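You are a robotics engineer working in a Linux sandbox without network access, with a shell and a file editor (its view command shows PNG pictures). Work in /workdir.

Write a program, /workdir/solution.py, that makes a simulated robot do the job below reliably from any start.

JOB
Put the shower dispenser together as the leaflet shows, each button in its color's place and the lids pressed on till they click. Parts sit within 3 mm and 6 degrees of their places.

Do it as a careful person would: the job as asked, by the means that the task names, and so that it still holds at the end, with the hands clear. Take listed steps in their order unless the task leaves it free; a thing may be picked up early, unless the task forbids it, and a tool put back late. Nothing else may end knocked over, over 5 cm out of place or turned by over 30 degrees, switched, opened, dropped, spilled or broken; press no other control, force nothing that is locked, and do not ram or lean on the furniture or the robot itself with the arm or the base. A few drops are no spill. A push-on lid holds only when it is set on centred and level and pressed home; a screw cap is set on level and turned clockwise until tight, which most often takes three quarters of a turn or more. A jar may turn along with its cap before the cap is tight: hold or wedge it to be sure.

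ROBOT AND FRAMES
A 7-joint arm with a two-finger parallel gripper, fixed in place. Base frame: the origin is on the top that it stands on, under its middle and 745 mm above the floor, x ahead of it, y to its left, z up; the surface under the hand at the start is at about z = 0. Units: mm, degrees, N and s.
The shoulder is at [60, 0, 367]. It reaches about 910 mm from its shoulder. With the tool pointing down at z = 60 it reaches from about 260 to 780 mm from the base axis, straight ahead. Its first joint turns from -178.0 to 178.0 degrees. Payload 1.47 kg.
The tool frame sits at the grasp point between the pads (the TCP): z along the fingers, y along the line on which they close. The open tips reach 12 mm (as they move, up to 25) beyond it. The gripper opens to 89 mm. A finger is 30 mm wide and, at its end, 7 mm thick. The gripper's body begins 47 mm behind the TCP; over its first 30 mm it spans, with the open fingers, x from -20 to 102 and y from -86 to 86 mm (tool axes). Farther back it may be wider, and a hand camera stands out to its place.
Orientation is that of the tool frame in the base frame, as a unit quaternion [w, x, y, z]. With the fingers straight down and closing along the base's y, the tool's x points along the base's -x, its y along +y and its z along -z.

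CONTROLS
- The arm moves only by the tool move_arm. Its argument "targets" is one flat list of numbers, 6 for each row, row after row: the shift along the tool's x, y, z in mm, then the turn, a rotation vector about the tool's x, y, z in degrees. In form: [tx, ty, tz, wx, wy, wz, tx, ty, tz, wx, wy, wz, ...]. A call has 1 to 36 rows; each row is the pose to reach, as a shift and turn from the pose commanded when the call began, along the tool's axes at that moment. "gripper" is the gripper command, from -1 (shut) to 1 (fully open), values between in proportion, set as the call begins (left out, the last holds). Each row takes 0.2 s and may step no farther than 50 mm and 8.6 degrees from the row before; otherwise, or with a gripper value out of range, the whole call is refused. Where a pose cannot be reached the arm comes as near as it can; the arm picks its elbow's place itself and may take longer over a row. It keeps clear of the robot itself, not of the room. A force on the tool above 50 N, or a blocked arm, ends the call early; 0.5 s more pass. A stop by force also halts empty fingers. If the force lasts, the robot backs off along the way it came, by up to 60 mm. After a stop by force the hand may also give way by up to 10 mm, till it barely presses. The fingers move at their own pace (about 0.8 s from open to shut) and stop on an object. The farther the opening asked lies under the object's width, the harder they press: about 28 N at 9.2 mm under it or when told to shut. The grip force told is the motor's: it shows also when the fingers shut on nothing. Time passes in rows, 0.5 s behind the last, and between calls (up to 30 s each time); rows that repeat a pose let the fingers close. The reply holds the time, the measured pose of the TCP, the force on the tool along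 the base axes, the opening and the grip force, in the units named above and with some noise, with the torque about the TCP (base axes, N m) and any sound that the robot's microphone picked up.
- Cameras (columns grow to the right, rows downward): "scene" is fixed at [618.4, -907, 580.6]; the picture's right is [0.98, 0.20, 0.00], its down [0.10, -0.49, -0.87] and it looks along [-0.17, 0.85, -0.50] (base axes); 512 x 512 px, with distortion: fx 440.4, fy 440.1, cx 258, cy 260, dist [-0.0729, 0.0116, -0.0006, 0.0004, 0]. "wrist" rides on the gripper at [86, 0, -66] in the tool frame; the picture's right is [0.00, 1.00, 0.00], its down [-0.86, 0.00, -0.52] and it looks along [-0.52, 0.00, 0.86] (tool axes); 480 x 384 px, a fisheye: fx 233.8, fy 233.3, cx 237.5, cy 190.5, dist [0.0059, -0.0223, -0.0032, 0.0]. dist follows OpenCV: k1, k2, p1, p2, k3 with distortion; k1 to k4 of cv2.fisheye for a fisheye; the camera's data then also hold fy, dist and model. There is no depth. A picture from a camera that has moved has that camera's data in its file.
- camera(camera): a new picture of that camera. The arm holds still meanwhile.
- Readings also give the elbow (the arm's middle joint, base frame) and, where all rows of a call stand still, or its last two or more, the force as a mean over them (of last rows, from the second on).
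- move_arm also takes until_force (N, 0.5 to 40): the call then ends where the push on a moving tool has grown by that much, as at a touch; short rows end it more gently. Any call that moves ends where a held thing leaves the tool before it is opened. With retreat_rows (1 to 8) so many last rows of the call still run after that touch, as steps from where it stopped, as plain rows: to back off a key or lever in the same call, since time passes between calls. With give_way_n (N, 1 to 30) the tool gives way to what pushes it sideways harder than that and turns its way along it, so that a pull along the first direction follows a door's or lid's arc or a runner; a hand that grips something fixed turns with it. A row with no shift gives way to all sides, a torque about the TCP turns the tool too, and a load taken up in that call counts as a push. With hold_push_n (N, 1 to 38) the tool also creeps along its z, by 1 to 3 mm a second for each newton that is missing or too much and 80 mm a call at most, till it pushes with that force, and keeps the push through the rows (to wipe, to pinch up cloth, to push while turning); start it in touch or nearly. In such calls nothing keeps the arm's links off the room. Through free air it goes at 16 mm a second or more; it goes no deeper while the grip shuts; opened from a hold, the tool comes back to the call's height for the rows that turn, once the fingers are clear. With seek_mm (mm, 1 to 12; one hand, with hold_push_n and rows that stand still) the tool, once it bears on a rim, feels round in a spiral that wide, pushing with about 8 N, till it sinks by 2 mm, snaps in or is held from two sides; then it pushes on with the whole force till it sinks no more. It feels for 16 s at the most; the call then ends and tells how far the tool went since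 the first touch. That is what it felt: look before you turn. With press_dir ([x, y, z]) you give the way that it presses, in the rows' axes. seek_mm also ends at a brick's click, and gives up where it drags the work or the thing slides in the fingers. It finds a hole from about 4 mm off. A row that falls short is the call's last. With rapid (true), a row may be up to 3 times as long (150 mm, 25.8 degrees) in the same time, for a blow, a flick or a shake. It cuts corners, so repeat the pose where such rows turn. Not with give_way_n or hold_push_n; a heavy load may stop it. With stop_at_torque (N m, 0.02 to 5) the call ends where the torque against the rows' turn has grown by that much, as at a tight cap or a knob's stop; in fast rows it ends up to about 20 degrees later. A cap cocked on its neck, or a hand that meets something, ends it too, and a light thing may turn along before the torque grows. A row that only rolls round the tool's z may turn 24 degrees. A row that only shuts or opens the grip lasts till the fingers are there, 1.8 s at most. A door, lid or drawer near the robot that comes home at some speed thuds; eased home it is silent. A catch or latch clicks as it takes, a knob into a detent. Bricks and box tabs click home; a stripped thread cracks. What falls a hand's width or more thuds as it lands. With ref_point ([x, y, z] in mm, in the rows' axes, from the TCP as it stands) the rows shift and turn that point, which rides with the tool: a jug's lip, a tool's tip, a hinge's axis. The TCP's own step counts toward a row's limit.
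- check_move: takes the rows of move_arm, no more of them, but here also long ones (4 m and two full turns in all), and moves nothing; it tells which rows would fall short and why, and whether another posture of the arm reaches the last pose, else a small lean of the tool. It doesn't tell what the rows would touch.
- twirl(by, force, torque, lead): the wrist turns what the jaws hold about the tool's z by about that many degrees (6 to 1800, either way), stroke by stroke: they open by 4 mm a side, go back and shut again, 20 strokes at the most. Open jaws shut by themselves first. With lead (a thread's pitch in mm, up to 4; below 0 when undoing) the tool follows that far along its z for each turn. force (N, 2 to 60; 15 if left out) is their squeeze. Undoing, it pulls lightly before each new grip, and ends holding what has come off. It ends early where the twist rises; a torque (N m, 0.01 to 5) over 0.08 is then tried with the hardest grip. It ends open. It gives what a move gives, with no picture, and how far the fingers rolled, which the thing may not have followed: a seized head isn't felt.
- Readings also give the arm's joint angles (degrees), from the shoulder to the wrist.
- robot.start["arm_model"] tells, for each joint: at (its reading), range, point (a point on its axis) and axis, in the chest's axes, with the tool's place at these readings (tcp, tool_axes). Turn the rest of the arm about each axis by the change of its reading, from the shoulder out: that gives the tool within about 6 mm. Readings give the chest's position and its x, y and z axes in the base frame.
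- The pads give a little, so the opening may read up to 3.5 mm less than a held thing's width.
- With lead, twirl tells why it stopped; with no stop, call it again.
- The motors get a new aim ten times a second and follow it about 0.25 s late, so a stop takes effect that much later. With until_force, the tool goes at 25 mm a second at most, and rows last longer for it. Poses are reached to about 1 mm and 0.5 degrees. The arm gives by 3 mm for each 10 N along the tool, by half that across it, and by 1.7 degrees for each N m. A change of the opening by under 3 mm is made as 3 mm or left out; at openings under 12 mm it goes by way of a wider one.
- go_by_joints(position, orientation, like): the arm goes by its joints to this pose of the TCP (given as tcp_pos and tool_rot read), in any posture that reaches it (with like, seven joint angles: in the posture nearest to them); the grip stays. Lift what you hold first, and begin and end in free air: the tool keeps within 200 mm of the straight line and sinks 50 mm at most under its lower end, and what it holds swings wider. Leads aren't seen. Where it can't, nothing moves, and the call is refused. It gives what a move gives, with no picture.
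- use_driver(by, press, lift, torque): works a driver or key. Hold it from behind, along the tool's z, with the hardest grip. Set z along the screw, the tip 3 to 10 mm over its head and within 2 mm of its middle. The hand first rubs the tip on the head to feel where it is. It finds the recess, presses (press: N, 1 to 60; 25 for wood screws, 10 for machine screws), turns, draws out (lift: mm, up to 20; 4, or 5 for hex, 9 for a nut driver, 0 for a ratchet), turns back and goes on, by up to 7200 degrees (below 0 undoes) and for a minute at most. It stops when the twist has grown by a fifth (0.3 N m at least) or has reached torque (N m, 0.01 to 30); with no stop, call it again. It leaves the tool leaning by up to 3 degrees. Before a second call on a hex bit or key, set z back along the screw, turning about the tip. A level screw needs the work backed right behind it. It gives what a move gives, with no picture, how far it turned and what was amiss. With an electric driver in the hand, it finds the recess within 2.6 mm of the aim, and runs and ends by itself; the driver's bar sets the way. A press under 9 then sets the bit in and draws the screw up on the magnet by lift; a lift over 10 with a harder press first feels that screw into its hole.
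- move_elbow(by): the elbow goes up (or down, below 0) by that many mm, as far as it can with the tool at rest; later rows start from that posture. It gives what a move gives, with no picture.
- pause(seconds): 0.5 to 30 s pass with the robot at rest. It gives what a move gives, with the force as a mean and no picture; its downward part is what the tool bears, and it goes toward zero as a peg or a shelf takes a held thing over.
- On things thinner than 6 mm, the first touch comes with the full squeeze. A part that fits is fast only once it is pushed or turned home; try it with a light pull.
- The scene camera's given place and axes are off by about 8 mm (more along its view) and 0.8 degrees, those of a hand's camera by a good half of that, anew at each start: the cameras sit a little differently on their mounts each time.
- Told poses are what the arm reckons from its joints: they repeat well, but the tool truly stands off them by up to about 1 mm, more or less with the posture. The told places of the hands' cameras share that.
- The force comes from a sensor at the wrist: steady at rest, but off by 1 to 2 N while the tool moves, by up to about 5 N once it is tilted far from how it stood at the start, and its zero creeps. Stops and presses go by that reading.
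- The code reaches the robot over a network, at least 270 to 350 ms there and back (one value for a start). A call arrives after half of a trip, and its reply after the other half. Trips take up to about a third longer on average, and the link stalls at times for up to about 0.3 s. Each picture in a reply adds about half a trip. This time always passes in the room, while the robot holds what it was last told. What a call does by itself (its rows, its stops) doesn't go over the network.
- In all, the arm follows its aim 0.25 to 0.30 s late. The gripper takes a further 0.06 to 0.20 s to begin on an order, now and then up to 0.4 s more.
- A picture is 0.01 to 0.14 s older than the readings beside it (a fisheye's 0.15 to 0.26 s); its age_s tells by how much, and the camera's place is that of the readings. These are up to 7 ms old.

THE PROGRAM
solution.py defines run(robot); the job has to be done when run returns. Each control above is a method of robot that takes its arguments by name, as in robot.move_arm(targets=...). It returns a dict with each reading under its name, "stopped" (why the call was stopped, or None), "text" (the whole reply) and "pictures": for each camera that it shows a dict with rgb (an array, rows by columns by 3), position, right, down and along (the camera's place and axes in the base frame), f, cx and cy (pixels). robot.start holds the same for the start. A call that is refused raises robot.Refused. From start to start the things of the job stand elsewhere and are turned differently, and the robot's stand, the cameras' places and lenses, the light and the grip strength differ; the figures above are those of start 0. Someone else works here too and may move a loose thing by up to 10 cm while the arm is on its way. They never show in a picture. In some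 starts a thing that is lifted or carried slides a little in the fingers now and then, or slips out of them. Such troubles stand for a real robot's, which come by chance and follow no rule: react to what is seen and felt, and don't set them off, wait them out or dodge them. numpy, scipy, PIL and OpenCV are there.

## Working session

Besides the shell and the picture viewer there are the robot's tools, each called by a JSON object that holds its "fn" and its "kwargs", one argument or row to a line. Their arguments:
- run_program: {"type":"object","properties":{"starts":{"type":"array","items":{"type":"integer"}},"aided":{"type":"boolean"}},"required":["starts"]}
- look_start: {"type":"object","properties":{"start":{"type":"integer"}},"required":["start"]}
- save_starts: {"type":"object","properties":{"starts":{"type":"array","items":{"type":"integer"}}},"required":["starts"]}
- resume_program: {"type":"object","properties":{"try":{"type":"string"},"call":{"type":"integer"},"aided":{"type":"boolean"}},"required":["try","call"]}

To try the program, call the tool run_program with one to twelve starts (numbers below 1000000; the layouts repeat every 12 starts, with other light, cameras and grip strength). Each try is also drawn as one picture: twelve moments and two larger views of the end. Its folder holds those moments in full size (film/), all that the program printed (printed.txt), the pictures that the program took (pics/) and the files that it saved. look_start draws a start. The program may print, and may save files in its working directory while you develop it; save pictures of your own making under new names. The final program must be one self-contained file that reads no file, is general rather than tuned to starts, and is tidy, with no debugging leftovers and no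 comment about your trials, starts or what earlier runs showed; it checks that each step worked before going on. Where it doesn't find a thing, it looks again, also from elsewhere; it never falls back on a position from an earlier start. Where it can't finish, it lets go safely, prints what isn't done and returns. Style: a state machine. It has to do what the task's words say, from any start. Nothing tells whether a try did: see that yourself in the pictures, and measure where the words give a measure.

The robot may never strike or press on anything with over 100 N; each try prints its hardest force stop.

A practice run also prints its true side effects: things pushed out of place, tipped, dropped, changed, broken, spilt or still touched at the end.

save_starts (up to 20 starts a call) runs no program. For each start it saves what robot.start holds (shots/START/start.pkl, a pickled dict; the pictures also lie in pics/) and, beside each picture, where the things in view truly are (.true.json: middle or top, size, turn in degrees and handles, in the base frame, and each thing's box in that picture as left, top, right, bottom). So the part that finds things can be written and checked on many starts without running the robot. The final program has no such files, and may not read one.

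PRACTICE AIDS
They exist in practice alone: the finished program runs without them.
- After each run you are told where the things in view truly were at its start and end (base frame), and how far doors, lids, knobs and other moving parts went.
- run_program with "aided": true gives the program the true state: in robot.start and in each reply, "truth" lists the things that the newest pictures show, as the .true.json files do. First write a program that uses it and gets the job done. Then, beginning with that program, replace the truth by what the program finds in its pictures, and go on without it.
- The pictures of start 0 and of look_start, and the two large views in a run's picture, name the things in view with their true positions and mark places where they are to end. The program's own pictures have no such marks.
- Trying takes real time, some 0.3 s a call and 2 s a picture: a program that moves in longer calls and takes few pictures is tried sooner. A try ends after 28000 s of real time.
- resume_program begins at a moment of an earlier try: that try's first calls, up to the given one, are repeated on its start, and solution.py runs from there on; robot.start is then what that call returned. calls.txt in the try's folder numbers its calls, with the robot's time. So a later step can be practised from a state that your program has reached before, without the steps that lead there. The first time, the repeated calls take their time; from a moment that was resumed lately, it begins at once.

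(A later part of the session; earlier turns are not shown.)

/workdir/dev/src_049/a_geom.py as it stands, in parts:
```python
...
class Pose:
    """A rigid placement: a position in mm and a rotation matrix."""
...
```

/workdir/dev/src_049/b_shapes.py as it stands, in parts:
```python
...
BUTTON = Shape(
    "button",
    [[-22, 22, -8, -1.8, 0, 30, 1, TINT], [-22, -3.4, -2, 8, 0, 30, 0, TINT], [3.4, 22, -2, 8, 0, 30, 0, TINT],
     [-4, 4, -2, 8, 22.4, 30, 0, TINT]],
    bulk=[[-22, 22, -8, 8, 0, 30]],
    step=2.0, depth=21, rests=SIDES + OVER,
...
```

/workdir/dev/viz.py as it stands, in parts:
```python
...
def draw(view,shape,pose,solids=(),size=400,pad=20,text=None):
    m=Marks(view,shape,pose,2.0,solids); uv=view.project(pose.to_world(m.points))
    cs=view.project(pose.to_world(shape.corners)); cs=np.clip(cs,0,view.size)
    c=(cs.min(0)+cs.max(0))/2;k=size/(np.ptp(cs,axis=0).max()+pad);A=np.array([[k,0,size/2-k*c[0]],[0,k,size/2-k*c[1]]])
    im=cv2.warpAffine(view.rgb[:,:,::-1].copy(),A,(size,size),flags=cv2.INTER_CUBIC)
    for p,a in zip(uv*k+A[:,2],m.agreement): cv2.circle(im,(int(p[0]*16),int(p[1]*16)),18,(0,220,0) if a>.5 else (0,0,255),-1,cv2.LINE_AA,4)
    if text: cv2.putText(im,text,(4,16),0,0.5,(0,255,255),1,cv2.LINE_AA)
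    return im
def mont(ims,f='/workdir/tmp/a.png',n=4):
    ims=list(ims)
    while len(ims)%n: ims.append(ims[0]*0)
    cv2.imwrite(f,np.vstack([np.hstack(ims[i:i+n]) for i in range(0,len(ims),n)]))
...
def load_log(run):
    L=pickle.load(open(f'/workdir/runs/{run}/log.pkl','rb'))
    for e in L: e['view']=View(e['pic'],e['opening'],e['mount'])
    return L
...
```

```bash
cd /workdir && sed -n '366,403p' runs/049_start79/log.txt | cut -c1-170; sed -n '429,560p' runs/049_start79/log.txt | grep -v "^   #" | cut -c1-260; cd dev; cat > t90.py <<'EOF'
from viz import *
L=load_log('049_start79'); ims=[]
for e,f in zip(L,L[1:]):
    if 250<e['n']<292:
        v=e['view']
        if e['load'] and f['load'] or e['load']: ims.append(draw(v,BUTTON,v.tool@Pose(*(f if f['load'] else e)['load'][1]),size=380,pad=110,text=str(e['n'])))
        elif e['where'][0] in('verify','recover'): ims.append(cv2.resize(v.rgb[:,48:432,::-1],(380,380)))
mont(ims,n=3)
EOF
python3 t90.py
```

```text
   #247 434s go_by_joints  -> [256.2 695.4 200.9] F[0.  0.6 0. ] w60.5  q [73, 56, 6, 55, -10, 63, -140]
   #248 look 56 ['look_from', 'examine']
   state 248
choose t=434 button right button
   #249 438s go_by_joints  -> [328.9 754.9 152.7] F[-0.6  0.6 -0.2] w60.5  q [67, 68, 13, 50, -40, 42, -126]
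pick t=438 button left button
   #250 440s move_arm {'gripper': 0.34983127109111356} -> [329.8 755.1 152.1] F[-0.6  0.9 -0.4] w60.5 
   #251 look 57 ['pick', 'run']
     locate button agree 0.94/85 at [334.9 760.2   0.2] rot [ 0. -0.] yaw -48.5
   #253 443s move_arm  -> [328.6 754.3  66.7] F[-0.9  0.6 -1.2] w60.5 
   #254 look 58 ['pick', 'run']
     locate button agree 0.56/85 at [334.9 760.6   0.6] rot [ 0. -0.] yaw -48.6
   #255 444s move_arm  -> [329.7 755.1  60.4] F[-1.2  0.7  0.1] w60.5 
   #256 447s move_arm {'until_force': 7} -> [328.8 755.1  32.5] F[-0.7  0.6 -0.3] w60.5 
   #257 449s move_arm {'gripper': -1.0} -> [328.8 755.1  32.7] F[-0.8  0.5 -0.1] w44.0 
   #258 451s move_arm  -> [328.8 755.5 152.6] F[-1.   0.6 -0.3] w44.0 
carry t=451 button left button
   #259 look 59 ['carry', 'run']
     trial button agree 0.83/41 at [334.2 761.1 120.6] rot [ 0.  -0.1] yaw -48.4
     held  [ 9.3 -0.1 31.2] [30.   0.2 -0. ]
   #260 454s go_by_joints  -> [164.4 533.6 167.1] F[-0.6  0.8 -0.2] w44.0  q [102, 29, -15, 109, -31, 48, -63]
insert t=454 button left button
   #261 look 60 ['sight_seat', 'insert']
     trial button agree 0.03/41 at [172.7 533.2 135.5] rot [0.  0.3] yaw -95.3
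     trial button agree 0.77/52 at [184.6 532.2 127.7] rot [-0.4  0.5] yaw -95.2
     held SLID [ 2.3  0.1 44.4] [30.5 -0.1 -0. ]
     sight_seat stand agree 0.67/221 at [199.  451.8   1.2] rot [0. 0.] yaw -95.1
   #263 457s move_arm  -> [151.3 534.9 130.1] F[-0.4  0.5 -0.2] w44.0 
   #264 look 61 ['sight_seat', 'insert']
     trial button agree 0.78/52 at [172.  532.7  91. ] rot [-0.4 -0.2] yaw -95.3
     held  [ 2.3  0.1 44.6] [30.8 -0.2 -0. ]
     sight_seat stand agree 0.59/205 at [199.6 452.6  -0.3] rot [0. 0.] yaw -95.7
   #265 459s move_arm  -> [150.4 534.8 121.9] F[-0.6  0.6 -0.4] w44.0 
   #266 461s move_arm  -> [150.4 534.8 121.8] F[-0.5  0.6 -0.4] w44.0 
   #267 462s move_arm  -> [150.1 535.2 120.4] F[-0.7  0.9 -0.1] w44.0 
   #268 464s move_arm  -> [150.  535.2 119.2] F[-0.8  0.7 -0.2] w44.0 
   #269 465s move_arm  -> [150.5 534.5 117.6] F[-0.8  0.9 -0.4] w44.0 
   #270 466s move_arm  -> [150.4 534.7 115.5] F[-0.9  0.9 -0.2] w44.0 
survey t=497 button left button
     unmoved stand agree 0.77/1148 at [198.3 451.7   0.4] rot [ 0.1 -0.1] yaw -95.3
inspect t=509 button left button
     refit_stand stand agree 0.77/708 at [199.3 451.8   0. ] rot [0. 0.] yaw -95.5
     parts [('chamber', 473, 59, -46), ('chamber', 430, 273, 102), ('chamber', 280, 242, 90), ('lid', 362, 57, 82), ('lid', 175, 129, 68), ('lid', 383, 168, 18)] missing 1
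     seated button agree 0.78/257 at [164.7 454.7  57.8] rot [ 0.  -0.1] yaw -95.3
     seated button agree 0.76/229 at [157.1 378.2  58. ] rot [ 1.4 -0. ] yaw -95.4
     seated button agree 0.34/235 at [172.4 532.3  54.8] rot [-0.1 -0. ] yaw -95.1
     seated pump agree 0.81/437 at [219.1 528.5  51. ] rot [ 0.1 -0.5] yaw -95.3
     review xxx.xx...... []
find_parts t=517 button left button
     parts [('chamber', 473, 59, -46), ('chamber', 430, 273, 102), ('chamber', 280, 242, 90), ('lid', 362, 57, 82), ('lid', 175, 129, 68), ('lid', 383, 168, 18), ('button', 171, 514, -84, [0.0, -1.0, 0.0])] missing 0
   state 304
choose t=517 button left button
pick t=556 button 
     locate button agree 0.91/68 at [156.1 514.1  20.5] rot [-90.  -0.] yaw -85.8
     locate button agree 0.91/68 at [156.1 513.8  20.6] rot [-90.  -0.] yaw -85.6
carry t=571 button 
put_aside t=571 button 
set_down t=583 button 
   state 323
choose t=594 button 
examine t=594 button 
   state 329
choose t=602 button 
pick t=610 button 
     locate button agree 0.92/85 at [ 335.8 -100.4    8. ] rot [-90.  -0.] yaw 90.3
     locate button agree 0.78/85 at [ 335.5 -100.     8.1] rot [-90.1   0. ] yaw 90.3
carry t=623 button 
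put_aside t=623 button 
SETBACK the button slipped out of the fingers
recover t=630 button 
survey t=633 button 
     unmoved stand agree 0.88/248 at [197.4 452.9  -0. ] rot [-0.  0.] yaw -95.3
find_parts t=640 button 
     parts [('chamber', 430, 273, 102), ('chamber', 280, 242, 90), ('lid', 175, 129, 68), ('lid', 383, 168, 18), ('chamber', 472, 60, -47), ('lid', 361, 59, 82), ('button', 452, -152, -150, [-0.0, 1.0, -0.0])] missing 0
   state 350
choose t=640 button 
examine t=640 button 
   state 355
choose t=652 button 
pick t=664 button 
     locate button agree 0.85/76 at [ 459.7 -165.7    8.3] rot [90. -0.] yaw -148.6
     locate button agree 0.70/86 at [ 459.1 -165.3    8.5] rot [90. -0.] yaw -149.0
carry t=676 button 
put_aside t=676 button 
set_down t=683 button 
   state 373
choose t=694 button 
examine t=694 button 
```

View /workdir/tmp/a.png

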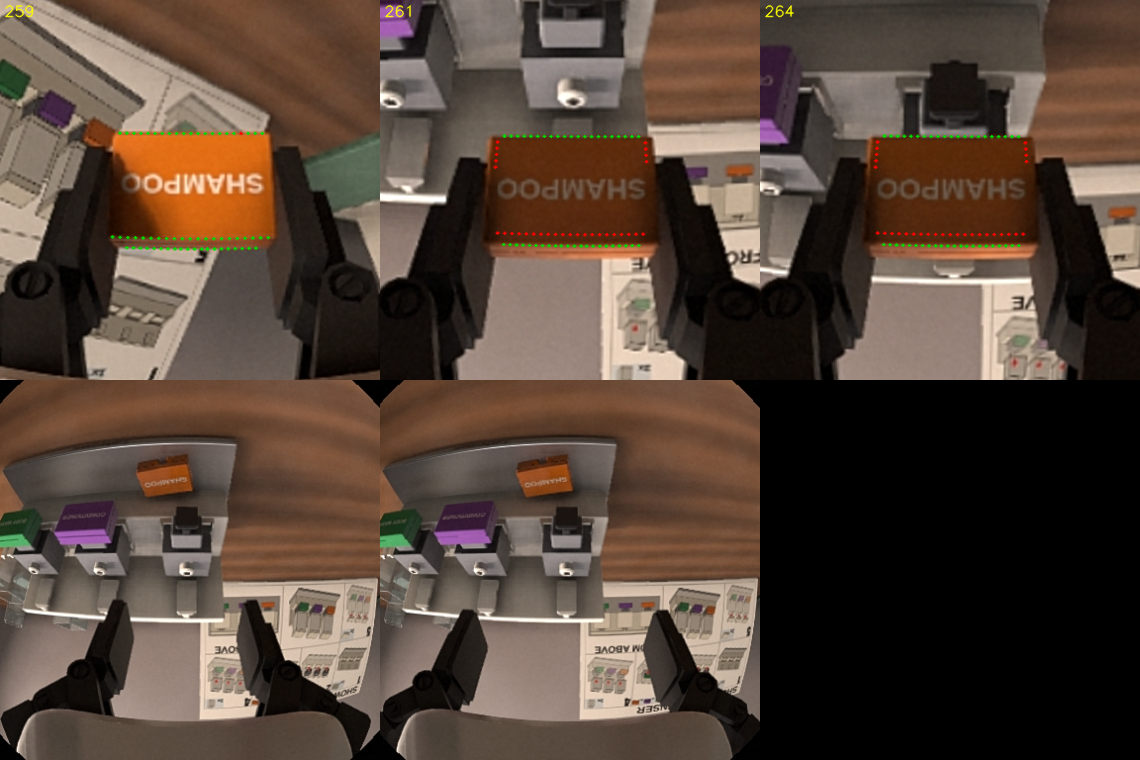

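```bash
cd /workdir && wc -l src/*.py && cat build.sh && grep -n "check_load" -n src/*.py && cat src/i_grasp.py
```

```text
   120 src/a_geom.py
   125 src/b_shapes.py
   141 src/c_view.py
   282 src/d_plan.py
   129 src/e_arm.py
   132 src/f_table.py
   117 src/g_fit.py
   135 src/h_find.py
   223 src/i_grasp.py
   273 src/j_scene.py
   558 src/k_job.py
  2235 total
#!/bin/bash
cd /workdir; cat src/[a-z]_*.py > dev/lib.py; cat dev/lib.py "$@" > solution.py
src/k_job.py:373:    def check_load(self, view):
src/k_job.py:404:        grasp = self.check_load(view)
src/k_job.py:448:        grasp = self.check_load(view)


# ---------------------------------------------------------------- grasps

# Heights that clear the loose parts wherever they may have been moved to: all of them, and the lids.
CARRY_HEIGHT, LOW_CARRY_HEIGHT = 112.0, 45.0
# Leans of the fingers in degrees, each with how far the tips reach past the middle of the gripped faces.
LEANS = [(lean, 8) for lean in range(-60, 61, 15)] + [(-30, -3), (30, -3), (-45, -3), (45, -3), (-60, 2), (60, 2)]


class Grasp:
    """A way to hold a shape: the tool's pose in the shape's frame and the width between the pads."""

    def __init__(self, shape, tool, width):
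        self.shape, self.tool, self.width = shape, tool, width
        self.load = shape, tool.inv()

    @property
    def seats(self):
        """Whether the part can go into its seat in this grasp."""
        return self.tool.R[2, 2] < -0.8 and (abs(self.tool.R[0, 1]) > 0.9 or self.shape in (CHAMBER, LID))


def grasps(shape, pose):
    """Grasps on a shape as it lies, from above and leaning about the line on which the fingers close."""
    floor = pose.to_world(shape.corners)[:, 2].min()
    for axis, box in shape.grips:
        if abs(pose.R[2, axis]) > 0.2:
            continue
        corners = pose.to_world(box_corners(box))
        width, top = box[2 * axis + 1] - box[2 * axis], corners[:, 2].max()
        for sign, (lean, beyond) in itertools.product((1, -1), LEANS):
            closing = sign * pose.R[:, axis]
            down = unit(closing * closing[2] - Z)
            R = np.stack([np.cross(closing, down), closing, down], 1) @ rot(1, lean)
            tips = corners.mean(0)
            tips[2] = max(top - shape.depth, floor + 4 + 15.7 * abs(R[2, 0]))
            tips += R[:, 2] * [beyond, beyond, 0]
            tool = Pose(tips - R[:, 2] * finger_reach(width), R)
            yield Grasp(shape, pose.inv() @ tool, width)


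class Access:
    """A straight way in to a tool pose, from a hover pose that the arm can travel to.

    `exit` is the step out for each mm of height, and the height of the hover pose."""

    def __init__(self, tool, hover, opening, goals, cost):
        self.tool, self.hover, self.opening, self.goals, self.cost = tool, hover, opening, goals, cost
        self.exit = (hover.p - tool.p) / (hover.p - tool.p)[2], hover.p[2]


def lowest_point(tool, opening, load):
    boxes = [(tool, box) for box in [*finger_boxes(opening), *FITTINGS]]
    if load:
        boxes += [(tool @ load[1], box) for box in load[0].bulk]
    return min(frame.to_world(box_corners(box))[:, 2].min() for frame, box in boxes)


def access(pose, grasp, obstacles, travel, seat=None):
    """The best way to bring the hand to a grasp on a part at some pose and away again, or None.

    The hover pose is clear of the `travel` obstacles. Into a seat, the way is straight down."""
    tool = pose @ grasp.tool
    rise = (seat.hover if seat else CARRY_HEIGHT + 8) - lowest_point(tool, grasp.width, grasp.load)
    for gap in (16.0, 10.0, 6.0):
        opening = min(grasp.width + gap, Arm.WIDE)
        room = min(obstacles.tool_clearance([tool], width) for width in (opening, grasp.width))
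        if room > 0:
            break
    else:
        return None
    inner = obstacles.reach(tool)
    if not inner:
        return None
    best = None
    for way in [Z, tool.R[:, 2] / tool.R[2, 2]] if tool.R[2, 2] > -0.99 and not seat else [Z]:
        line = [tool.shifted(way * height) for height in np.linspace(0, rise, 12)]
        if obstacles.tool_clearance(line, opening) < 0:
            continue
        if not seat and obstacles.tool_clearance(line[1:], grasp.width, grasp.load) < -2:
            continue
        if travel.tool_clearance(line[-1:], opening, grasp.load) < 2:
            continue
        goals = [(outer[0][0], (cost + outer[0][1]) / 2) for q, cost in inner for outer in [travel.reach(line[-1], q)] if outer]
        if goals:
            goals.sort(key=lambda goal: goal[1])
            cost = goals[0][1] + (16 - gap) / 5 + max(6 - room, 0) / 3 + (np.arccos(np.clip(-tool.R[2, 2], -1, 1)) / 0.45) ** 2
            if best is None or cost < best.cost:
                best = Access(tool, line[-1], opening, goals, cost)
    return best


def quarter_turns(R):
    """How many quarter turns a part is from standing upright."""
    return 1 - round(R[2, 2])


class Planner:
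    """Chooses grasps, and resting places for changing a grasp, in a scene."""

    REGRASP_COST = 7.0

    def __init__(self, scene, part, margin):
        self.scene, self.part, self.shape = scene, part, part.shape
        self.near = scene.obstacles(part, margin=margin)
        self.travel = scene.obstacles(part, CARRY_HEIGHT, margin)
        chambers = sum(seat.shape is CHAMBER and not seat.filled for seat in scene.seats) - (part.shape is CHAMBER)
        self.carrying = self.travel if chambers else scene.obstacles(part, LOW_CARRY_HEIGHT, margin)
        self.places = {}

    def penalty(self, tool):
        """A tool pose is dearer for each time that one like it has led nowhere."""
        return 8.0 * sum(max(tool.gap(other)) < 12 for other in self.scene.failed)

    def access(self, pose, grasp, seat=None):
        way = access(pose, grasp, self.near, self.travel, seat)
        if way:
            way.cost += self.penalty(way.tool)
        return way

    def picks(self, pose):
        """The grasps within reach on the part at some pose, with their ways in, the easiest first."""
        seat = self.part.seat if pose is self.part.pose else None
        found = [(grasp, self.access(pose, grasp, seat)) for grasp in grasps(self.shape, pose)]
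        return sorted([pair for pair in found if pair[1]], key=lambda pair: pair[1].cost)

    def seating(self, grasp, seat):
        """The best way into a seat with a grasp, as the seated pose and its access, or None."""
        found = []
        for quarter in range(self.shape.symmetry if grasp.seats else 0):
            pose = self.scene.stand @ seat.local @ Pose.flat(0, 0, 90 * quarter)
            way = self.access(pose, grasp, seat)
            if way:
                way.cost += 1.0 + way.tool.R[:, 0] @ self.scene.stand.R[:, 1]
                found.append((pose, way))
        return min(found, key=lambda pair: pair[1].cost, default=None)

    def direct(self, pose, seats, picks=None):
        """Ways to take the part from a pose straight to a seat: cost, grasp, way in and seat."""
        found = []
        for grasp, way in self.picks(pose) if picks is None else picks:
            options = [(self.seating(grasp, seat), seat) for seat in seats]
            found += [(way.cost + option[1].cost, grasp, way, seat) for option, seat in options if option]
            if len(found) >= 4 * len(seats):
                break
        return sorted(found, key=lambda plan: plan[0])

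    def clearings(self):
        """A few well separated spots with room around them, in easy reach."""
        table = self.scene.table
        spots = grid(np.arange(-400, 700, 20), np.arange(-640, 641, 20), [25.0])
        reach, bearing = norm(spots[:, :2] - SHOULDER[:2]), np.arctan2(spots[:, 1], spots[:, 0] - SHOULDER[0])
        spots = spots[(reach > 270) & (reach < 590) & (np.abs(bearing) < 1.85) & (table.inset(spots) > 110)]
        room = np.min([box_distance(pose.to_local(spots), boxes) - (50 if boxes[:, 5].max() > 100 else 0)
                       for pose, boxes in self.scene.fixtures() + self.scene.others(self.part)], 0)
        for other in self.scene.loose:
            room[other.stuck & (norm(spots - other.spot) < 300)] = 0
        merit = np.where(room > 50, np.minimum(room, 130) - 0.04 * norm(spots - self.scene.stand.p), -np.inf)
        found = []
        while len(found) < 3 and merit.max(initial=-np.inf) > -np.inf:
            found.append(spots[merit.argmax()] * [1, 1, 0])
            merit[norm(spots - found[-1]) < 120] = -np.inf
        return found

    def onward(self, pose, seats):
        """What it costs to get the part from a pose into a seat, by turns towards upright if it lies."""
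        turns = quarter_turns(pose.R)
        if not turns:
            return min((plan[0] for plan in self.direct(pose, seats)), default=np.inf)
        return min((way.cost + staged[0] for grasp in grasps(self.shape, pose)
                    if (staged := self.staging(grasp, seats, turns)) and (way := self.access(pose, grasp))), default=np.inf)

    def resting_place(self, grasp, rest, seats):
        """The best place to bring the part to one of its rests from a grasp: cost, pose and access; or None."""
        for spot in self.clearings:
            poses = [self.shape.resting(rest, spot, yaw) for yaw in range(0, 360, 45)]
            ways = sorted([(pose, way) for pose in poses if (way := self.access(pose, grasp))], key=lambda pair: pair[1].cost)
            places = ((way.cost + self.REGRASP_COST + (self.onward(pose, seats) if seats else 0), pose, way) for pose, way in ways)
            found = list(itertools.islice((place for place in places if place[0] < np.inf), 4 if rest else 1))
            if found:
                return min(found, key=lambda place: place[0])
        return None

    def staging(self, grasp, seats, turns=3):
        """The most upright resting place from a grasp, under so many quarter turns, that leads on to the seats."""
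        for rest, R in sorted(enumerate(self.shape.rests), key=lambda pair: quarter_turns(pair[1])):
            _, closing, fingers = (R @ grasp.tool.R)[2]
            if quarter_turns(R) < turns and abs(closing) < 0.1 and fingers < -0.45:
                key = rest, len(seats), *np.round(grasp.tool.p / 2), *np.round(grasp.tool.R * 10).ravel()
                if key not in self.places:
                    self.places[key] = self.resting_place(grasp, rest, seats)
                if self.places[key]:
                    return self.places[key]
        return None

    def hauling(self):
        """The best way to reach in for the part along the table, so as to draw it into the open; or None."""
        pose, everything, found = self.part.pose, self.scene.obstacles(margin=1.0), []
        middle = pose.to_world(box_corners(self.shape.grips[0][1]).mean(0))
        for heading, lean, beyond in grid(pose.yaw + np.arange(0, 360, 5), [60, 69], [12, 5, -2]):
            R, ahead = tool_axes(heading + 180, -lean), rot(2, heading) @ X
            across = (pose.to_world(self.shape.corners) - middle) @ R[:, 1]
            tips = (middle + beyond * ahead + R[:, 1] * (across.max() + across.min()) / 2) * [1, 1, 0] + 20 * Z
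            tool, opening = Pose(tips - R[:, 2] * finger_reach(40), R), min(np.ptp(across) + 10, Arm.WIDE)
            line = [tool.shifted(-back * ahead) for back in np.linspace(0, 80, 5)]
            line += [line[-1].shifted(up * Z) for up in np.linspace(20, CARRY_HEIGHT + 8, 6)]
            if everything.tool_clearance(line, opening) > 0 and self.near.tool_clearance(line[:5], 16) > 0:
                cost = (12 - beyond) / 3 + 15 * (1 - np.abs(R[:, 1] @ pose.R).max()) + self.penalty(tool)
                found += [Access(tool, line[-1], opening, goals, cost + effort)
                          for q, effort in self.near.reach(tool) if (goals := self.travel.reach(line[-1], q))]
        return min(found, key=lambda way: way.cost, default=None)

    def plans(self, seats):
        """Ways to begin with the part, the best first: cost, grasp, way in, and a seat or None for a regrasp."""
        picks = self.picks(self.part.pose)
        found = self.direct(self.part.pose, seats, picks)
        for some, turns in ((picks, quarter_turns(self.part.pose.R)), (picks[:3], 3)):
            if not found or found[0][3] and found[0][0] > self.REGRASP_COST + 3:
                found += [(way.cost + staged[0], grasp, way, None) for grasp, way in some
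                          if (staged := self.staging(grasp, seats, turns))]
        return sorted(found, key=lambda plan: plan[0])
```

```bash
cd /workdir && cat src/k_job.py
```

```text
# ---------------------------------------------------------------- the job

IN_HAND = np.array([0.8, 0.3, 0.8, 0.5, 1.5, 0.3])
NUDGED = np.array([2.0, 2.0, 0.4, 0.002, 0.002, 0.6])
# Shifts along the tool's axes by which a part may have slid aslant between the pads.
ASLANT = grid([-6, -3, 3, 6], [0], [0, 3, 6, 9, 12])
# Offsets on the stand at which a part is tried, one after another, until it goes in.
SEARCH = [(0, 0), (0, -1.3), (0, 0), (0, 1.5), (-1.6, -0.5), (1.6, -0.5), (0, -2.8), (0, 2.8)]


class Assembly:
    """The state machine: each state does one step, checks it, and returns the next state."""

    MAX_STATES, MAX_SETBACKS_IN_A_ROW, MAX_SEARCHES = 400, 10, 5

    def __init__(self, robot):
        self.robot, self.arm, self.scene = robot, Arm(robot), Scene()
        self.focus, self.visited, self.searches = EVERYWHERE, [], 0
        self.part = self.grasp = self.way = self.seat = self.target = self.exit = None

    def run(self):
        state, setbacks, progress = self.begin, 0, 0
        for _ in range(self.MAX_STATES):
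            try:
                state = state()
            except (Setback, self.robot.Refused) as setback:
                print(f"Setback: {setback}.")
                filled = sum(seat.filled for seat in self.scene.seats)
                setbacks, progress = 1 if filled > progress else setbacks + 1, max(filled, progress)
                self.focus = getattr(setback, "focus", None) or self.focus
                state = self.recover if setbacks < self.MAX_SETBACKS_IN_A_ROW else None
            if not state:
                break
        self.withdraw()
        left = [str(seat) for seat in self.scene.seats if not seat.filled or seat.shape is LID and not seat.clicked]
        print(f"Not done: {', '.join(left)}." if left else "The dispenser is put together.")

    # Getting about

    def travel(self, goals, obstacles, opening=0.0, count=4):
        """Takes the hand to one of some postures, with a load low over the table if it can; False if there is no way."""
        arm, table, refused = self.arm, self.scene.table, []
        goals = sorted(goals, key=lambda goal: goal[1] + joint_travel(arm.joints, goal[0]) / 600)[:count]
        for careful, (goal, _) in itertools.product((True, False) if arm.load else (False,), goals):
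            ends = np.array([arm.pose.p, tool_at(goal).p])

            def allowed(q):
                tcp = link_frames(q)[-1][0]
                safe = (tcp[:, 2] < ends[:, 2].max() + 130) & (table.inset(tcp) > min(table.inset(ends).min() - 10, 80))
                return np.all([safe | (not careful)] + [np.abs(q - bad).max(1) > 10 for bad in refused], 0)

            for _ in range(3):
                path = obstacles.joint_path(arm.joints, goal, max(arm.opening, opening), arm.load, allowed)
                if not path:
                    break
                failed = arm.follow(path)
                if failed is None:
                    return True
                refused.append(failed)
        return False

    def look_from(self, tools, showing=None):
        """A picture from one of some tool poses, an early one if it is as easy to get to, that shows some points; or None."""
        scene = self.scene
        obstacles, screens = scene.obstacles(floor=CARRY_HEIGHT), scene.fixtures() + scene.others(self.part)

        def usable(tool):
            eye = (tool @ WRIST_CAMERA).p
            hidden = showing is not None and any(
                sight_blocked(pose.to_local(showing), pose.to_local(eye), boxes, 3.0).mean() > 0.15 for pose, boxes in screens)
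            return not hidden and obstacles.tool_clearance([tool], self.arm.opening) > 15

        reachable = filter(None, ([goal for goal in obstacles.reach(tool) if goal[1] < 8] for tool in tools if usable(tool)))
        while batch := list(itertools.islice(reachable, 6)):
            if self.travel([(q, cost + 0.7 * k) for k, goals in enumerate(batch) for q, cost in goals], obstacles, count=6):
                return self.arm.look()
        return None

    def overview(self, least_area):
        """Adds the overview that shows most that is new, if it shows enough."""
        poses = self.scene.table.survey_poses(*self.focus, self.scene.fixtures())
        view = self.look_from(tool for area, tool in poses if area > least_area
                              and all(norm(tool.p - place) > 90 for place in self.visited))
        if view:
            self.visited.append(view.tool.p)
            self.scene.add(view)
        return view

    @staticmethod
    def aimed_at(point, heading, distance, lean=0.0):
        """The tool pose from which the camera looks straight at a point."""
        R = tool_axes(heading, lean)
        return Pose(point - R @ (WRIST_CAMERA.p + distance * WRIST_CAMERA.R[:, 2]), R)

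    def stand_views(self, turn_by, distance, point=(0, 10, 60)):
        stand = self.scene.stand
        return [self.aimed_at(stand.to_world(point), stand.yaw + 90 + turn_by + aside, distance + more, lean)
                for more in (0, 60) for aside, lean in itertools.product((0, 20, -20), (0, -20))]

    def release(self, opening):
        self.arm.load = None
        self.arm.set_opening(opening)
        self.back_out()

    def back_out(self):
        """Draws the hand straight out to the height it came in from."""
        if self.exit:
            (out, height), self.exit = self.exit, None
            self.arm.move(self.arm.pose.shifted(out * (height - self.arm.pose.p[2])))

    def withdraw(self):
        """Sets down what is still held and leaves the hand clear."""
        arm = self.arm
        try:
            self.back_out()
            if arm.load:
                try:
                    self.put_aside()()
                except Setback:
                    pass
            if arm.load:
                arm.move(arm.pose.shifted(-arm.pose.p[2] * Z), step=8, until_force=4)
                arm.load = None
                arm.set_opening(self.grasp.width + 12)
            arm.move(arm.pose.shifted(max(290 - arm.pose.p[2], 0) * Z))
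        except (Setback, self.robot.Refused) as setback:
            print(f"Setback: {setback}.")

    # States that look

    def begin(self):
        pictures, arm = self.robot.start["pictures"], self.arm
        self.scene.table.add(View(pictures["scene"]), self.scene.fixtures())
        self.scene.add(View(pictures["wrist"], arm.opening))
        arm.move(arm.pose.shifted(max(360 - arm.pose.p[2], 0) * Z), opening=Arm.WIDE)
        return self.survey

    def survey(self):
        scene = self.scene
        while self.overview(40000 if self.focus is EVERYWHERE else 8000):
            pass
        if not scene.unmoved(LEAFLET, scene.leaflet, 0.2) and not scene.find_leaflet():
            raise Setback("the leaflet was not found", EVERYWHERE)
        if not scene.unmoved(STAND, scene.stand, 0.4) and not scene.find_stand(calibrate=not self.arm.mount.any()):
            raise Setback("the stand was not found", EVERYWHERE)
        if not self.arm.mount.any():
            return self.calibrate
        return self.inspect if norm(scene.stand.p - self.focus[0]) < self.focus[1] + 60 else self.find_parts

    def calibrate(self):
        """Finds how the camera sits on the hand, from pictures of the stand from all sides."""
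        scene = self.scene
        facing = wrap(np.degrees(np.arctan2(*(scene.stand.p - SHOULDER)[1::-1])) - scene.stand.yaw - 90)
        turns = sorted((0, 90, 180, 270), key=lambda turn_by: (turn_by - facing) % 360)
        views = [view for turn_by in turns if (view := self.look_from(self.stand_views(turn_by, 230)))]
        for view in views:
            view.set_mount(scene.views[0].mount)
        if len(views) < 2:
            raise Setback("the stand could not be seen from close by", EVERYWHERE)
        stand, solids = scene.stand, [(BASE, MOUNT)]
        for reaches in (WIDE_REACHES, WIDE_REACHES, (3, 2, 1.5, 1.5)):
            stand = fit(STAND, stand, views + scene.views, solids, FLAT, reaches=reaches, calibrate=True)
        if agreement(STAND, stand, views, solids)[0] < 0.45:
            raise Setback("the stand is not where it was seen", EVERYWHERE)
        self.arm.mount, scene.stand = views[0].mount, stand
        scene.views += views
        scene.redraw(self.arm.mount)
        scene.leaflet = fit(LEAFLET, scene.leaflet, scene.views, solids + [(stand, STAND.bulk)])
        return self.find_parts

    def find_parts(self):
        scene = self.scene
        if not any(seat.hue is not None for seat in scene.seats) and not scene.read_leaflet(scene.views):
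            plan = scene.leaflet.to_world([PLAN_BARS[1], 0, 45])
            view = self.look_from(self.aimed_at(plan, scene.easel.yaw + 90 + aside, distance)
                                  for distance in (300, 380) for aside in (0, 30, -30))
            if not (view and scene.read_leaflet([view])):
                raise Setback("the leaflet could not be read", EVERYWHERE)
        scene.find_parts(*self.focus)
        if scene.missing() and self.focus is not EVERYWHERE:
            self.focus = EVERYWHERE
            return self.survey
        while scene.missing() and self.overview(1500):
            scene.find_parts(*self.focus)
        for point, heading in scene.table.plate_edges(self.part.spot if self.part else scene.stand.p):
            if scene.missing() and (view := self.look_from(
                    self.aimed_at(point, heading + aside, *stance) for aside in (0, 25, -25) for stance in ((290, 20), (260, 12)))):
                scene.add(view)
                scene.find_parts(*self.focus)
        self.focus = None
        return self.choose

    def inspect(self):
        """Looks the stand over from three sides."""
        scene = self.scene
        views = [view for turn_by in (-50, 0, 50) if (view := self.look_from(self.stand_views(turn_by, 230, (0, -10, 100))))]
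        if len(views) < 2:
            raise Setback("the stand could not be seen from close by", EVERYWHERE)
        scene.refit_stand(views)
        if self.focus:
            scene.find_parts(*self.focus)
        scene.review(views)
        if self.focus:
            return self.find_parts
        if scene.missing():
            raise Setback("a part has left its place", around(scene.stand.p))
        return self.choose

    def examine(self):
        """Makes sure from two sides which way round the chosen part lies."""
        scene, part = self.scene, self.part
        middle, level = part.pose.to_world(part.shape.middle), max(part.pose.R.T[:2], key=lambda axis: norm(axis[:2]))
        views = []
        for side in np.degrees(np.arctan2(level[1], level[0])) + [0, 90]:
            headings = sorted([side, side + 180], key=lambda heading: -tool_axes(heading)[:, 0] @ self.arm.pose.R[:, 0])
            for stances in (((250, 8), (310, 8), (260, 0), (280, 22)), ((260, -12),)):
                tools = [self.aimed_at(middle, heading + aside, *stance)
                         for aside in (0, 25, -25) for stance in stances for heading in headings]
                if view := self.look_from(tools, part.pose.to_world(part.shape.corners)):
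                    views.append(view)
                    break
        if views:
            found = recognise(part.spot, views, scene.around_part(part), [part.shape])
            if not found:
                raise Setback(f"the {part.shape.name} is not where it was seen", around(part.spot))
            part.pose, part.hue = found.pose, found.hue
        part.examined = True
        return self.choose

    # States that work

    def choose(self):
        """Picks the next part of the leaflet's current step, and how to take it."""
        scene = self.scene
        for seat in scene.seats:
            if seat.shape is LID and seat.filled and not seat.clicked:
                self.seat = seat
                return self.press
        step = scene.step()
        if step is None:
            return None
        parts = [part for part in scene.loose if part.shape is step]
        for part in sorted(parts, key=lambda part: (-part.level, part is not self.part, norm(part.spot - scene.stand.p))):
            if not part.examined:
                self.part = part
                return self.examine
            planner = Planner(scene, part, margin=1.5)
            plans = planner.plans(scene.seats_for(part))
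            part.stuck = not plans and not part.level
            if self.approach(planner, plans):
                self.searches = 0
                return self.pick
        return self.free

    def approach(self, planner, plans):
        """Takes the hand over a part for the first of some plans that it can get to; False if there is none."""
        for _, grasp, way, seat in plans[:6]:
            if self.travel(way.goals, planner.travel, way.opening):
                self.part, self.grasp, self.way, self.seat = planner.part, grasp, way, seat
                return True
        return False

    def free(self):
        """Goes to draw out a part that cannot be picked where it lies, or to clear a neighbour out of the way for that."""
        scene, step = self.scene, self.scene.step()
        if self.searches >= self.MAX_SEARCHES:
            return None
        for part in [part for part in scene.loose if part.stuck and part.shape is step]:
            planner = Planner(scene, part, margin=1.5)
            if (way := planner.hauling()) and self.approach(planner, [(way.cost, None, way, None)]):
                return self.haul
            neighbours = [other for other in scene.loose if not other.stuck and norm(other.spot - part.spot) < 220]
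            for other in sorted(neighbours, key=lambda other: norm(other.spot - part.spot)):
                if not other.examined:
                    self.part = other
                    return self.examine
                planner = Planner(scene, other, margin=1.5)
                if self.approach(planner, planner.plans([])):
                    return self.pick
        self.searches += 1
        raise Setback(f"no {step.name} was found within reach", EVERYWHERE)

    def haul(self):
        """Reaches in along the table, draws the chosen part out, and has it looked for there."""
        arm, way = self.arm, self.way
        outside = way.hover.shifted((way.tool.p - way.hover.p) * Z)
        self.scene.failed.append(way.tool)
        self.searches += 1
        arm.move(way.hover, opening=way.opening, settle=3)
        if not arm.can_run(arm.rows(outside, 15.0) + [arm.pose.twist_to(way.tool)]):
            raise Setback(f"the arm cannot get in to the {self.part.shape.name} this way")
        self.exit = Z, way.hover.p[2]
        arm.move(outside, until_force=7)
        if arm.pose.gap(outside)[0] < 5:
            arm.move(way.tool, step=5, until_force=7)
            arm.set_opening(0)
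            arm.move(outside, step=8)
        self.release(way.opening)
        self.scene.loose.remove(self.part)
        self.focus = around(way.tool.p)
        return self.recover

    def locate(self, views):
        """Brings the chosen part's pose up to date from close pictures."""
        scene, part = self.scene, self.part
        solids = scene.around_part(part)
        pose = fit(part.shape, part.pose, views, solids, *((ASTRAY / 2, part.pose) if part.seat else ()))
        if agreement(part.shape, pose, views[-1:], solids)[0] < 0.4:
            raise Setback(f"the {part.shape.name} is not where it was seen", around(part.spot))
        part.pose = pose

    def pick(self):
        arm, scene, part, grasp, way = self.arm, self.scene, self.part, self.grasp, self.way
        arm.move(way.hover, opening=way.opening, settle=3)
        views = [arm.look()]
        self.locate(views)
        scene.failed.append(way.tool)
        if not arm.can_run(arm.rows(part.pose @ grasp.tool, 15.0)):
            raise Setback(f"the arm cannot get down to the {part.shape.name} this way")
        self.exit, out = way.exit, way.exit[0] * (part.shape.depth + 14)
        arm.reach((part.pose @ grasp.tool).shifted(out))
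        views.append(arm.look())
        self.locate(views)
        tool = part.pose @ grasp.tool
        arm.move(tool.shifted(out * 0.8), settle=0)
        arm.move(tool, step=5, until_force=7)
        if arm.pose.gap(tool)[0] > 2.5:
            raise Setback(f"the fingers met something on their way to the {part.shape.name}", around(part.spot))
        arm.set_opening(0)
        if not -4 < arm.opening - grasp.width < 2:
            arm.set_opening(way.opening)
            raise Setback(f"the fingers did not close on the {part.shape.name}", around(part.spot))
        miss = tool.to_local(arm.pose.p) * [1, 0, 1]
        self.grasp = Grasp(part.shape, grasp.tool @ Pose(miss), grasp.width)
        arm.load, arm.grip_width = self.grasp.load, arm.opening
        scene.failed.pop()
        scene.loose.remove(part)
        scene.handled.add(part.shape)
        if part.seat and part.shape is BUTTON and part.pose.R[2, 2] < 0.98:
            return self.straighten
        (out, height), carrying = self.exit, Planner(scene, part, margin=1.5).carrying
        low = arm.pose.shifted(out * (height - arm.pose.p[2] - CARRY_HEIGHT + LOW_CARRY_HEIGHT + 2))
        if not part.seat and carrying.tool_clearance([low], arm.opening, arm.load) > 7:
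            self.exit = out, low.p[2]
        part.seat = None
        self.back_out()
        return self.carry

    def straighten(self):
        """Swings a held button that has pulled its pump forward back up, and the pump with it.

        Near the end, the pump is kept against the front of its pocket so that its heel drops in."""
        arm, stand, seat = self.arm, self.scene.stand, self.part.seat
        self.seat, self.part.seat = seat, None
        local = stand.inv() @ arm.pose @ arm.load[1]
        angle = np.degrees(np.arctan2(local.R[2, 1], local.R[1, 1]))
        rest = seat.tipped(angle).twist_to(local)
        for share in (0.8, 0.6, 0.4, 0.25):
            arm.move(stand @ seat.tipped(angle * share).nudged(rest * share) @ self.grasp.tool, step=2, until_force=12)
        free = arm.force
        swing = stand @ seat.tipped(-(0.25 * angle + 4) / 3) @ (stand @ seat.local).inv()
        for _ in range(3):
            self.feel(-stand.R[:, 1], free)
            arm.move(swing @ arm.pose, step=2, until_force=8)
        arm.move(arm.pose.shifted(-6 * Z), step=1, until_force=2)
        self.ease_back(free)
        self.exit = Z, arm.pose.p[2] + seat.hover - seat.local.p[2]
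        self.release(self.way.opening)
        return self.verify

    def check_load(self, view):
        """Finds in a picture how the held part sits in the fingers, and returns that grasp."""
        (shape, held), solids = self.grasp.load, self.scene.screens()
        pads, expected = view.tool @ Pose((0, 0, 12)), view.tool @ held

        def trial(start):
            pose = fit(shape, start, [view], solids, IN_HAND, pads, reaches=(3, 2, 1.5))
            share, count = agreement(shape, pose, [view], solids)
            return share * count * (colour_match(pose, view) if shape is BUTTON else 1), count, pose

        shown, count, pose = trial(expected)
        if count < 25:
            return self.grasp
        slides = [-down * Z for down in np.arange(2, max(shape.depth, 15), 2)]
        if shown < 0.65 * count and shape is not LID:
            slides += list(ASLANT @ view.tool.R.T)
        best = max((trial(expected.shifted(slide)) for slide in slides), key=lambda result: result[0])
        if best[0] > max(1.2 * shown + 2.5, 0.45 * best[1]):
            self.grasp = grasp = Grasp(shape, trial(best[2])[2].inv() @ view.tool, self.grasp.width)
        elif shown >= 0.3 * count:
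            grasp = Grasp(shape, pose.inv() @ view.tool, self.grasp.width)
        else:
            raise Setback(f"it is unclear how the {shape.name} sits in the fingers")
        self.arm.load = grasp.load
        return grasp

    def carry(self):
        """Takes the held part over its seat, if this grasp is meant for that."""
        if not self.seat:
            return self.put_aside
        view, planner = self.arm.look(), Planner(self.scene, self.part, margin=0.0)
        grasp = self.check_load(view)
        if grasp.shape is BUTTON:
            held, turned = view.tool @ grasp.load[1], Pose.flat(0, 0, 180)
            if detail(BUTTON, held @ turned, [view]) > detail(BUTTON, held, [view]) + 2.8:
                self.grasp = grasp = Grasp(BUTTON, turned @ grasp.tool, grasp.width)
                self.arm.load = grasp.load
        seating = planner.seating(grasp, self.seat)
        if not seating:
            raise Setback(f"the {self.seat} cannot go in as it is held")
        self.target, self.way = seating
        if not self.travel(self.way.goals, planner.carrying):
            self.scene.failed.append(self.way.tool)
            raise Setback(f"there is no way to the place of the {self.seat}")
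        return self.insert

    def put_aside(self):
        """Takes the held part over a clearing, turned so that it can be taken up in a better grasp."""
        arm, scene, part = self.arm, self.scene, self.part
        grasp = Grasp(part.shape, arm.load[1].inv(), self.grasp.width)
        planner = Planner(scene, part, margin=1.5)
        for seats in (scene.seats_for(part), []):
            staging = planner.staging(grasp, seats)
            if staging and self.travel(staging[2].goals, planner.carrying):
                _, self.target, self.way = staging
                return self.set_down
        raise Setback(f"there is no way to put the {part.shape.name} anywhere")

    def set_down(self):
        """Lowers the held part until it touches the table, and lets go."""
        arm, part, way = self.arm, self.part, self.way
        self.scene.failed.append(way.tool)
        if not arm.can_run(arm.rows(way.tool, 15.0)):
            raise Setback(f"the arm cannot set the {part.shape.name} down this way")
        self.exit = way.exit
        arm.reach(way.tool.shifted(way.exit[0] * 25))
        arm.move(way.tool.shifted(-6 * Z), step=2, until_force=4)
        part.pose, part.level, part.examined = self.target.shifted((arm.pose.p - way.tool.p) * [1, 1, 0]), 0.0, False
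        self.scene.loose.append(part)
        self.release(way.opening)
        return self.recover if self.focus else self.choose

    def sight_seat(self, local):
        """Takes a picture and returns where a place on the stand is and the tool pose that puts the held part there."""
        scene, view = self.scene, self.arm.look()
        grasp = self.check_load(view)
        solids = [(BASE, MOUNT), *scene.built(), (view.tool @ grasp.load[1], grasp.shape.bulk)]
        stand = fit(STAND, scene.stand, [view], solids, NUDGED)
        if agreement(STAND, stand, [view], solids)[0] < 0.27:
            raise Setback("the stand is not where it was seen", around(scene.stand.p))
        if (stand @ local).gap(scene.stand @ local)[0] < 2:
            stand = scene.stand
        return stand @ local, stand @ local @ grasp.tool

    def lower(self, bottom, rest):
        """Lowers the held part in short steps, yielding to side forces, until it bears, clicks or is low enough.

        `bottom` is the height of the TCP with the part seated, and `rest` the force that is read in free air."""
        arm, seat = self.arm, self.seat
        for _ in range(45):
            height, push = arm.pose.p[2] - bottom, arm.force - rest
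            if arm.clicked or height < seat.stop + 0.5 or push[2] > (seat.press if height < 4 else min(seat.press, 8)):
                break
            side = push * [1, 1, 0]
            excess = norm(side) - 0.8 - 0.3 * push[2]
            sliding = 6 < height < seat.entry - 5 and push[2] < 1
            down = min(4.0 if sliding else 1.5, height - seat.stop)
            arm.shift(unit(side) * (excess > 0) * min(0.3 + 0.15 * excess, 0.8) - down * Z)
        return arm.pose.p[2] - bottom

    def ease_back(self, rest):
        """Eases a button that is on its pump backwards until the pump is felt to stand, so that it cannot topple."""
        back = self.scene.stand.R[:, 1]
        self.feel(back, rest)
        self.arm.shift(-1.2 * back)

    def feel(self, way, rest):
        """Goes some way in short steps until the held part meets something."""
        for _ in range(10):
            if (rest - self.arm.force) @ way > 0.8:
                break
            self.arm.shift(1.2 * way)

    def insert(self):
        arm, scene, seat = self.arm, self.scene, self.seat
        local = scene.stand.inv() @ self.target
        target, tool = self.sight_seat(local)
        scene.failed.append(self.way.tool)
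        if not arm.can_run(arm.rows(tool, 15.0)):
            raise Setback(f"the arm cannot get down to the place of the {seat} this way")
        self.exit, arm.clicked = self.way.exit, False
        for x, y in SEARCH:
            arm.reach(tool.shifted((seat.entry + 12) * Z))
            target, tool = self.sight_seat(local)
            for _ in range(2):
                arm.shift(target.p + scene.stand.R @ [x, y - seat.lead, seat.entry + 3] - (arm.pose @ arm.load[1]).p)
            rest = arm.force
            short = self.lower(arm.pose.p[2] - (arm.pose @ arm.load[1]).p[2] + target.p[2], rest)
            if arm.clicked or short < 3:
                break
            arm.shift((seat.entry + 5 - short) * Z)
        else:
            raise Setback(f"the {seat} stopped {short:.0f} mm short of its seat", around(scene.stand.p))
        scene.failed.pop()
        seat.clicked = arm.clicked
        arm.shift(max(arm.force[2] - rest[2] - 1.5, 0) * 0.3 * Z)
        if seat.shape is BUTTON:
            self.ease_back(rest)
        self.release(self.way.opening)
        return self.verify

    def verify(self):
        """Checks that the part sits in its place, and has the whole stand looked over when that ends a step."""
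        if self.scene.seated(self.seat, [self.arm.look()]) < 0.45:
            raise Setback(f"the {self.seat} does not show in its place", around(self.scene.stand.p))
        self.seat.filled = True
        return self.choose if self.scene.step() is self.seat.shape else self.inspect

    def press(self):
        """Presses a lid that has not clicked yet home with the shut fingertips."""
        arm, scene, seat = self.arm, self.scene, self.seat
        top = (scene.stand @ seat.local).to_world([0, 0, 21]) + finger_reach(0) * Z
        obstacles = scene.obstacles(floor=CARRY_HEIGHT)
        arm.set_opening(0)
        tools = [Pose(top + 30 * Z, tool_axes(scene.stand.yaw + turn_by)) for turn_by in (90, 0, 180, 270)]
        if not any(self.travel(obstacles.reach(tool), obstacles) for tool in tools):
            raise Setback(f"there is no way to the {seat}")
        arm.clicked = False
        arm.reach(Pose(top + 12 * Z, arm.pose.R))
        arm.move(Pose(top - 15 * Z, arm.pose.R), step=1, until_force=35)
        arm.move(Pose(top + 12 * Z, arm.pose.R))
        arm.move(Pose(top - 5 * Z, arm.pose.R), step=1, until_force=3)
        seat.clicked = arm.clicked or abs(arm.pose.p[2] - top[2]) < 2
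        arm.move(Pose(top + 60 * Z, arm.pose.R), opening=Arm.WIDE)
        if not seat.clicked:
            seat.filled = False
            raise Setback(f"the {seat} did not click", around(scene.stand.p))
        return self.verify

    def recover(self):
        """Draws the hand out, frees it, and has the table looked at again where the setback asks for that."""
        arm, scene = self.arm, self.scene
        self.back_out()
        if arm.load:
            return self.put_aside
        if not self.focus:
            return self.choose
        arm.set_opening(Arm.WIDE)
        self.visited, scene.views = [], []
        scene.table.forget()
        scene.add(arm.look())
        return self.survey


def run(robot):
    Assembly(robot).run()
```

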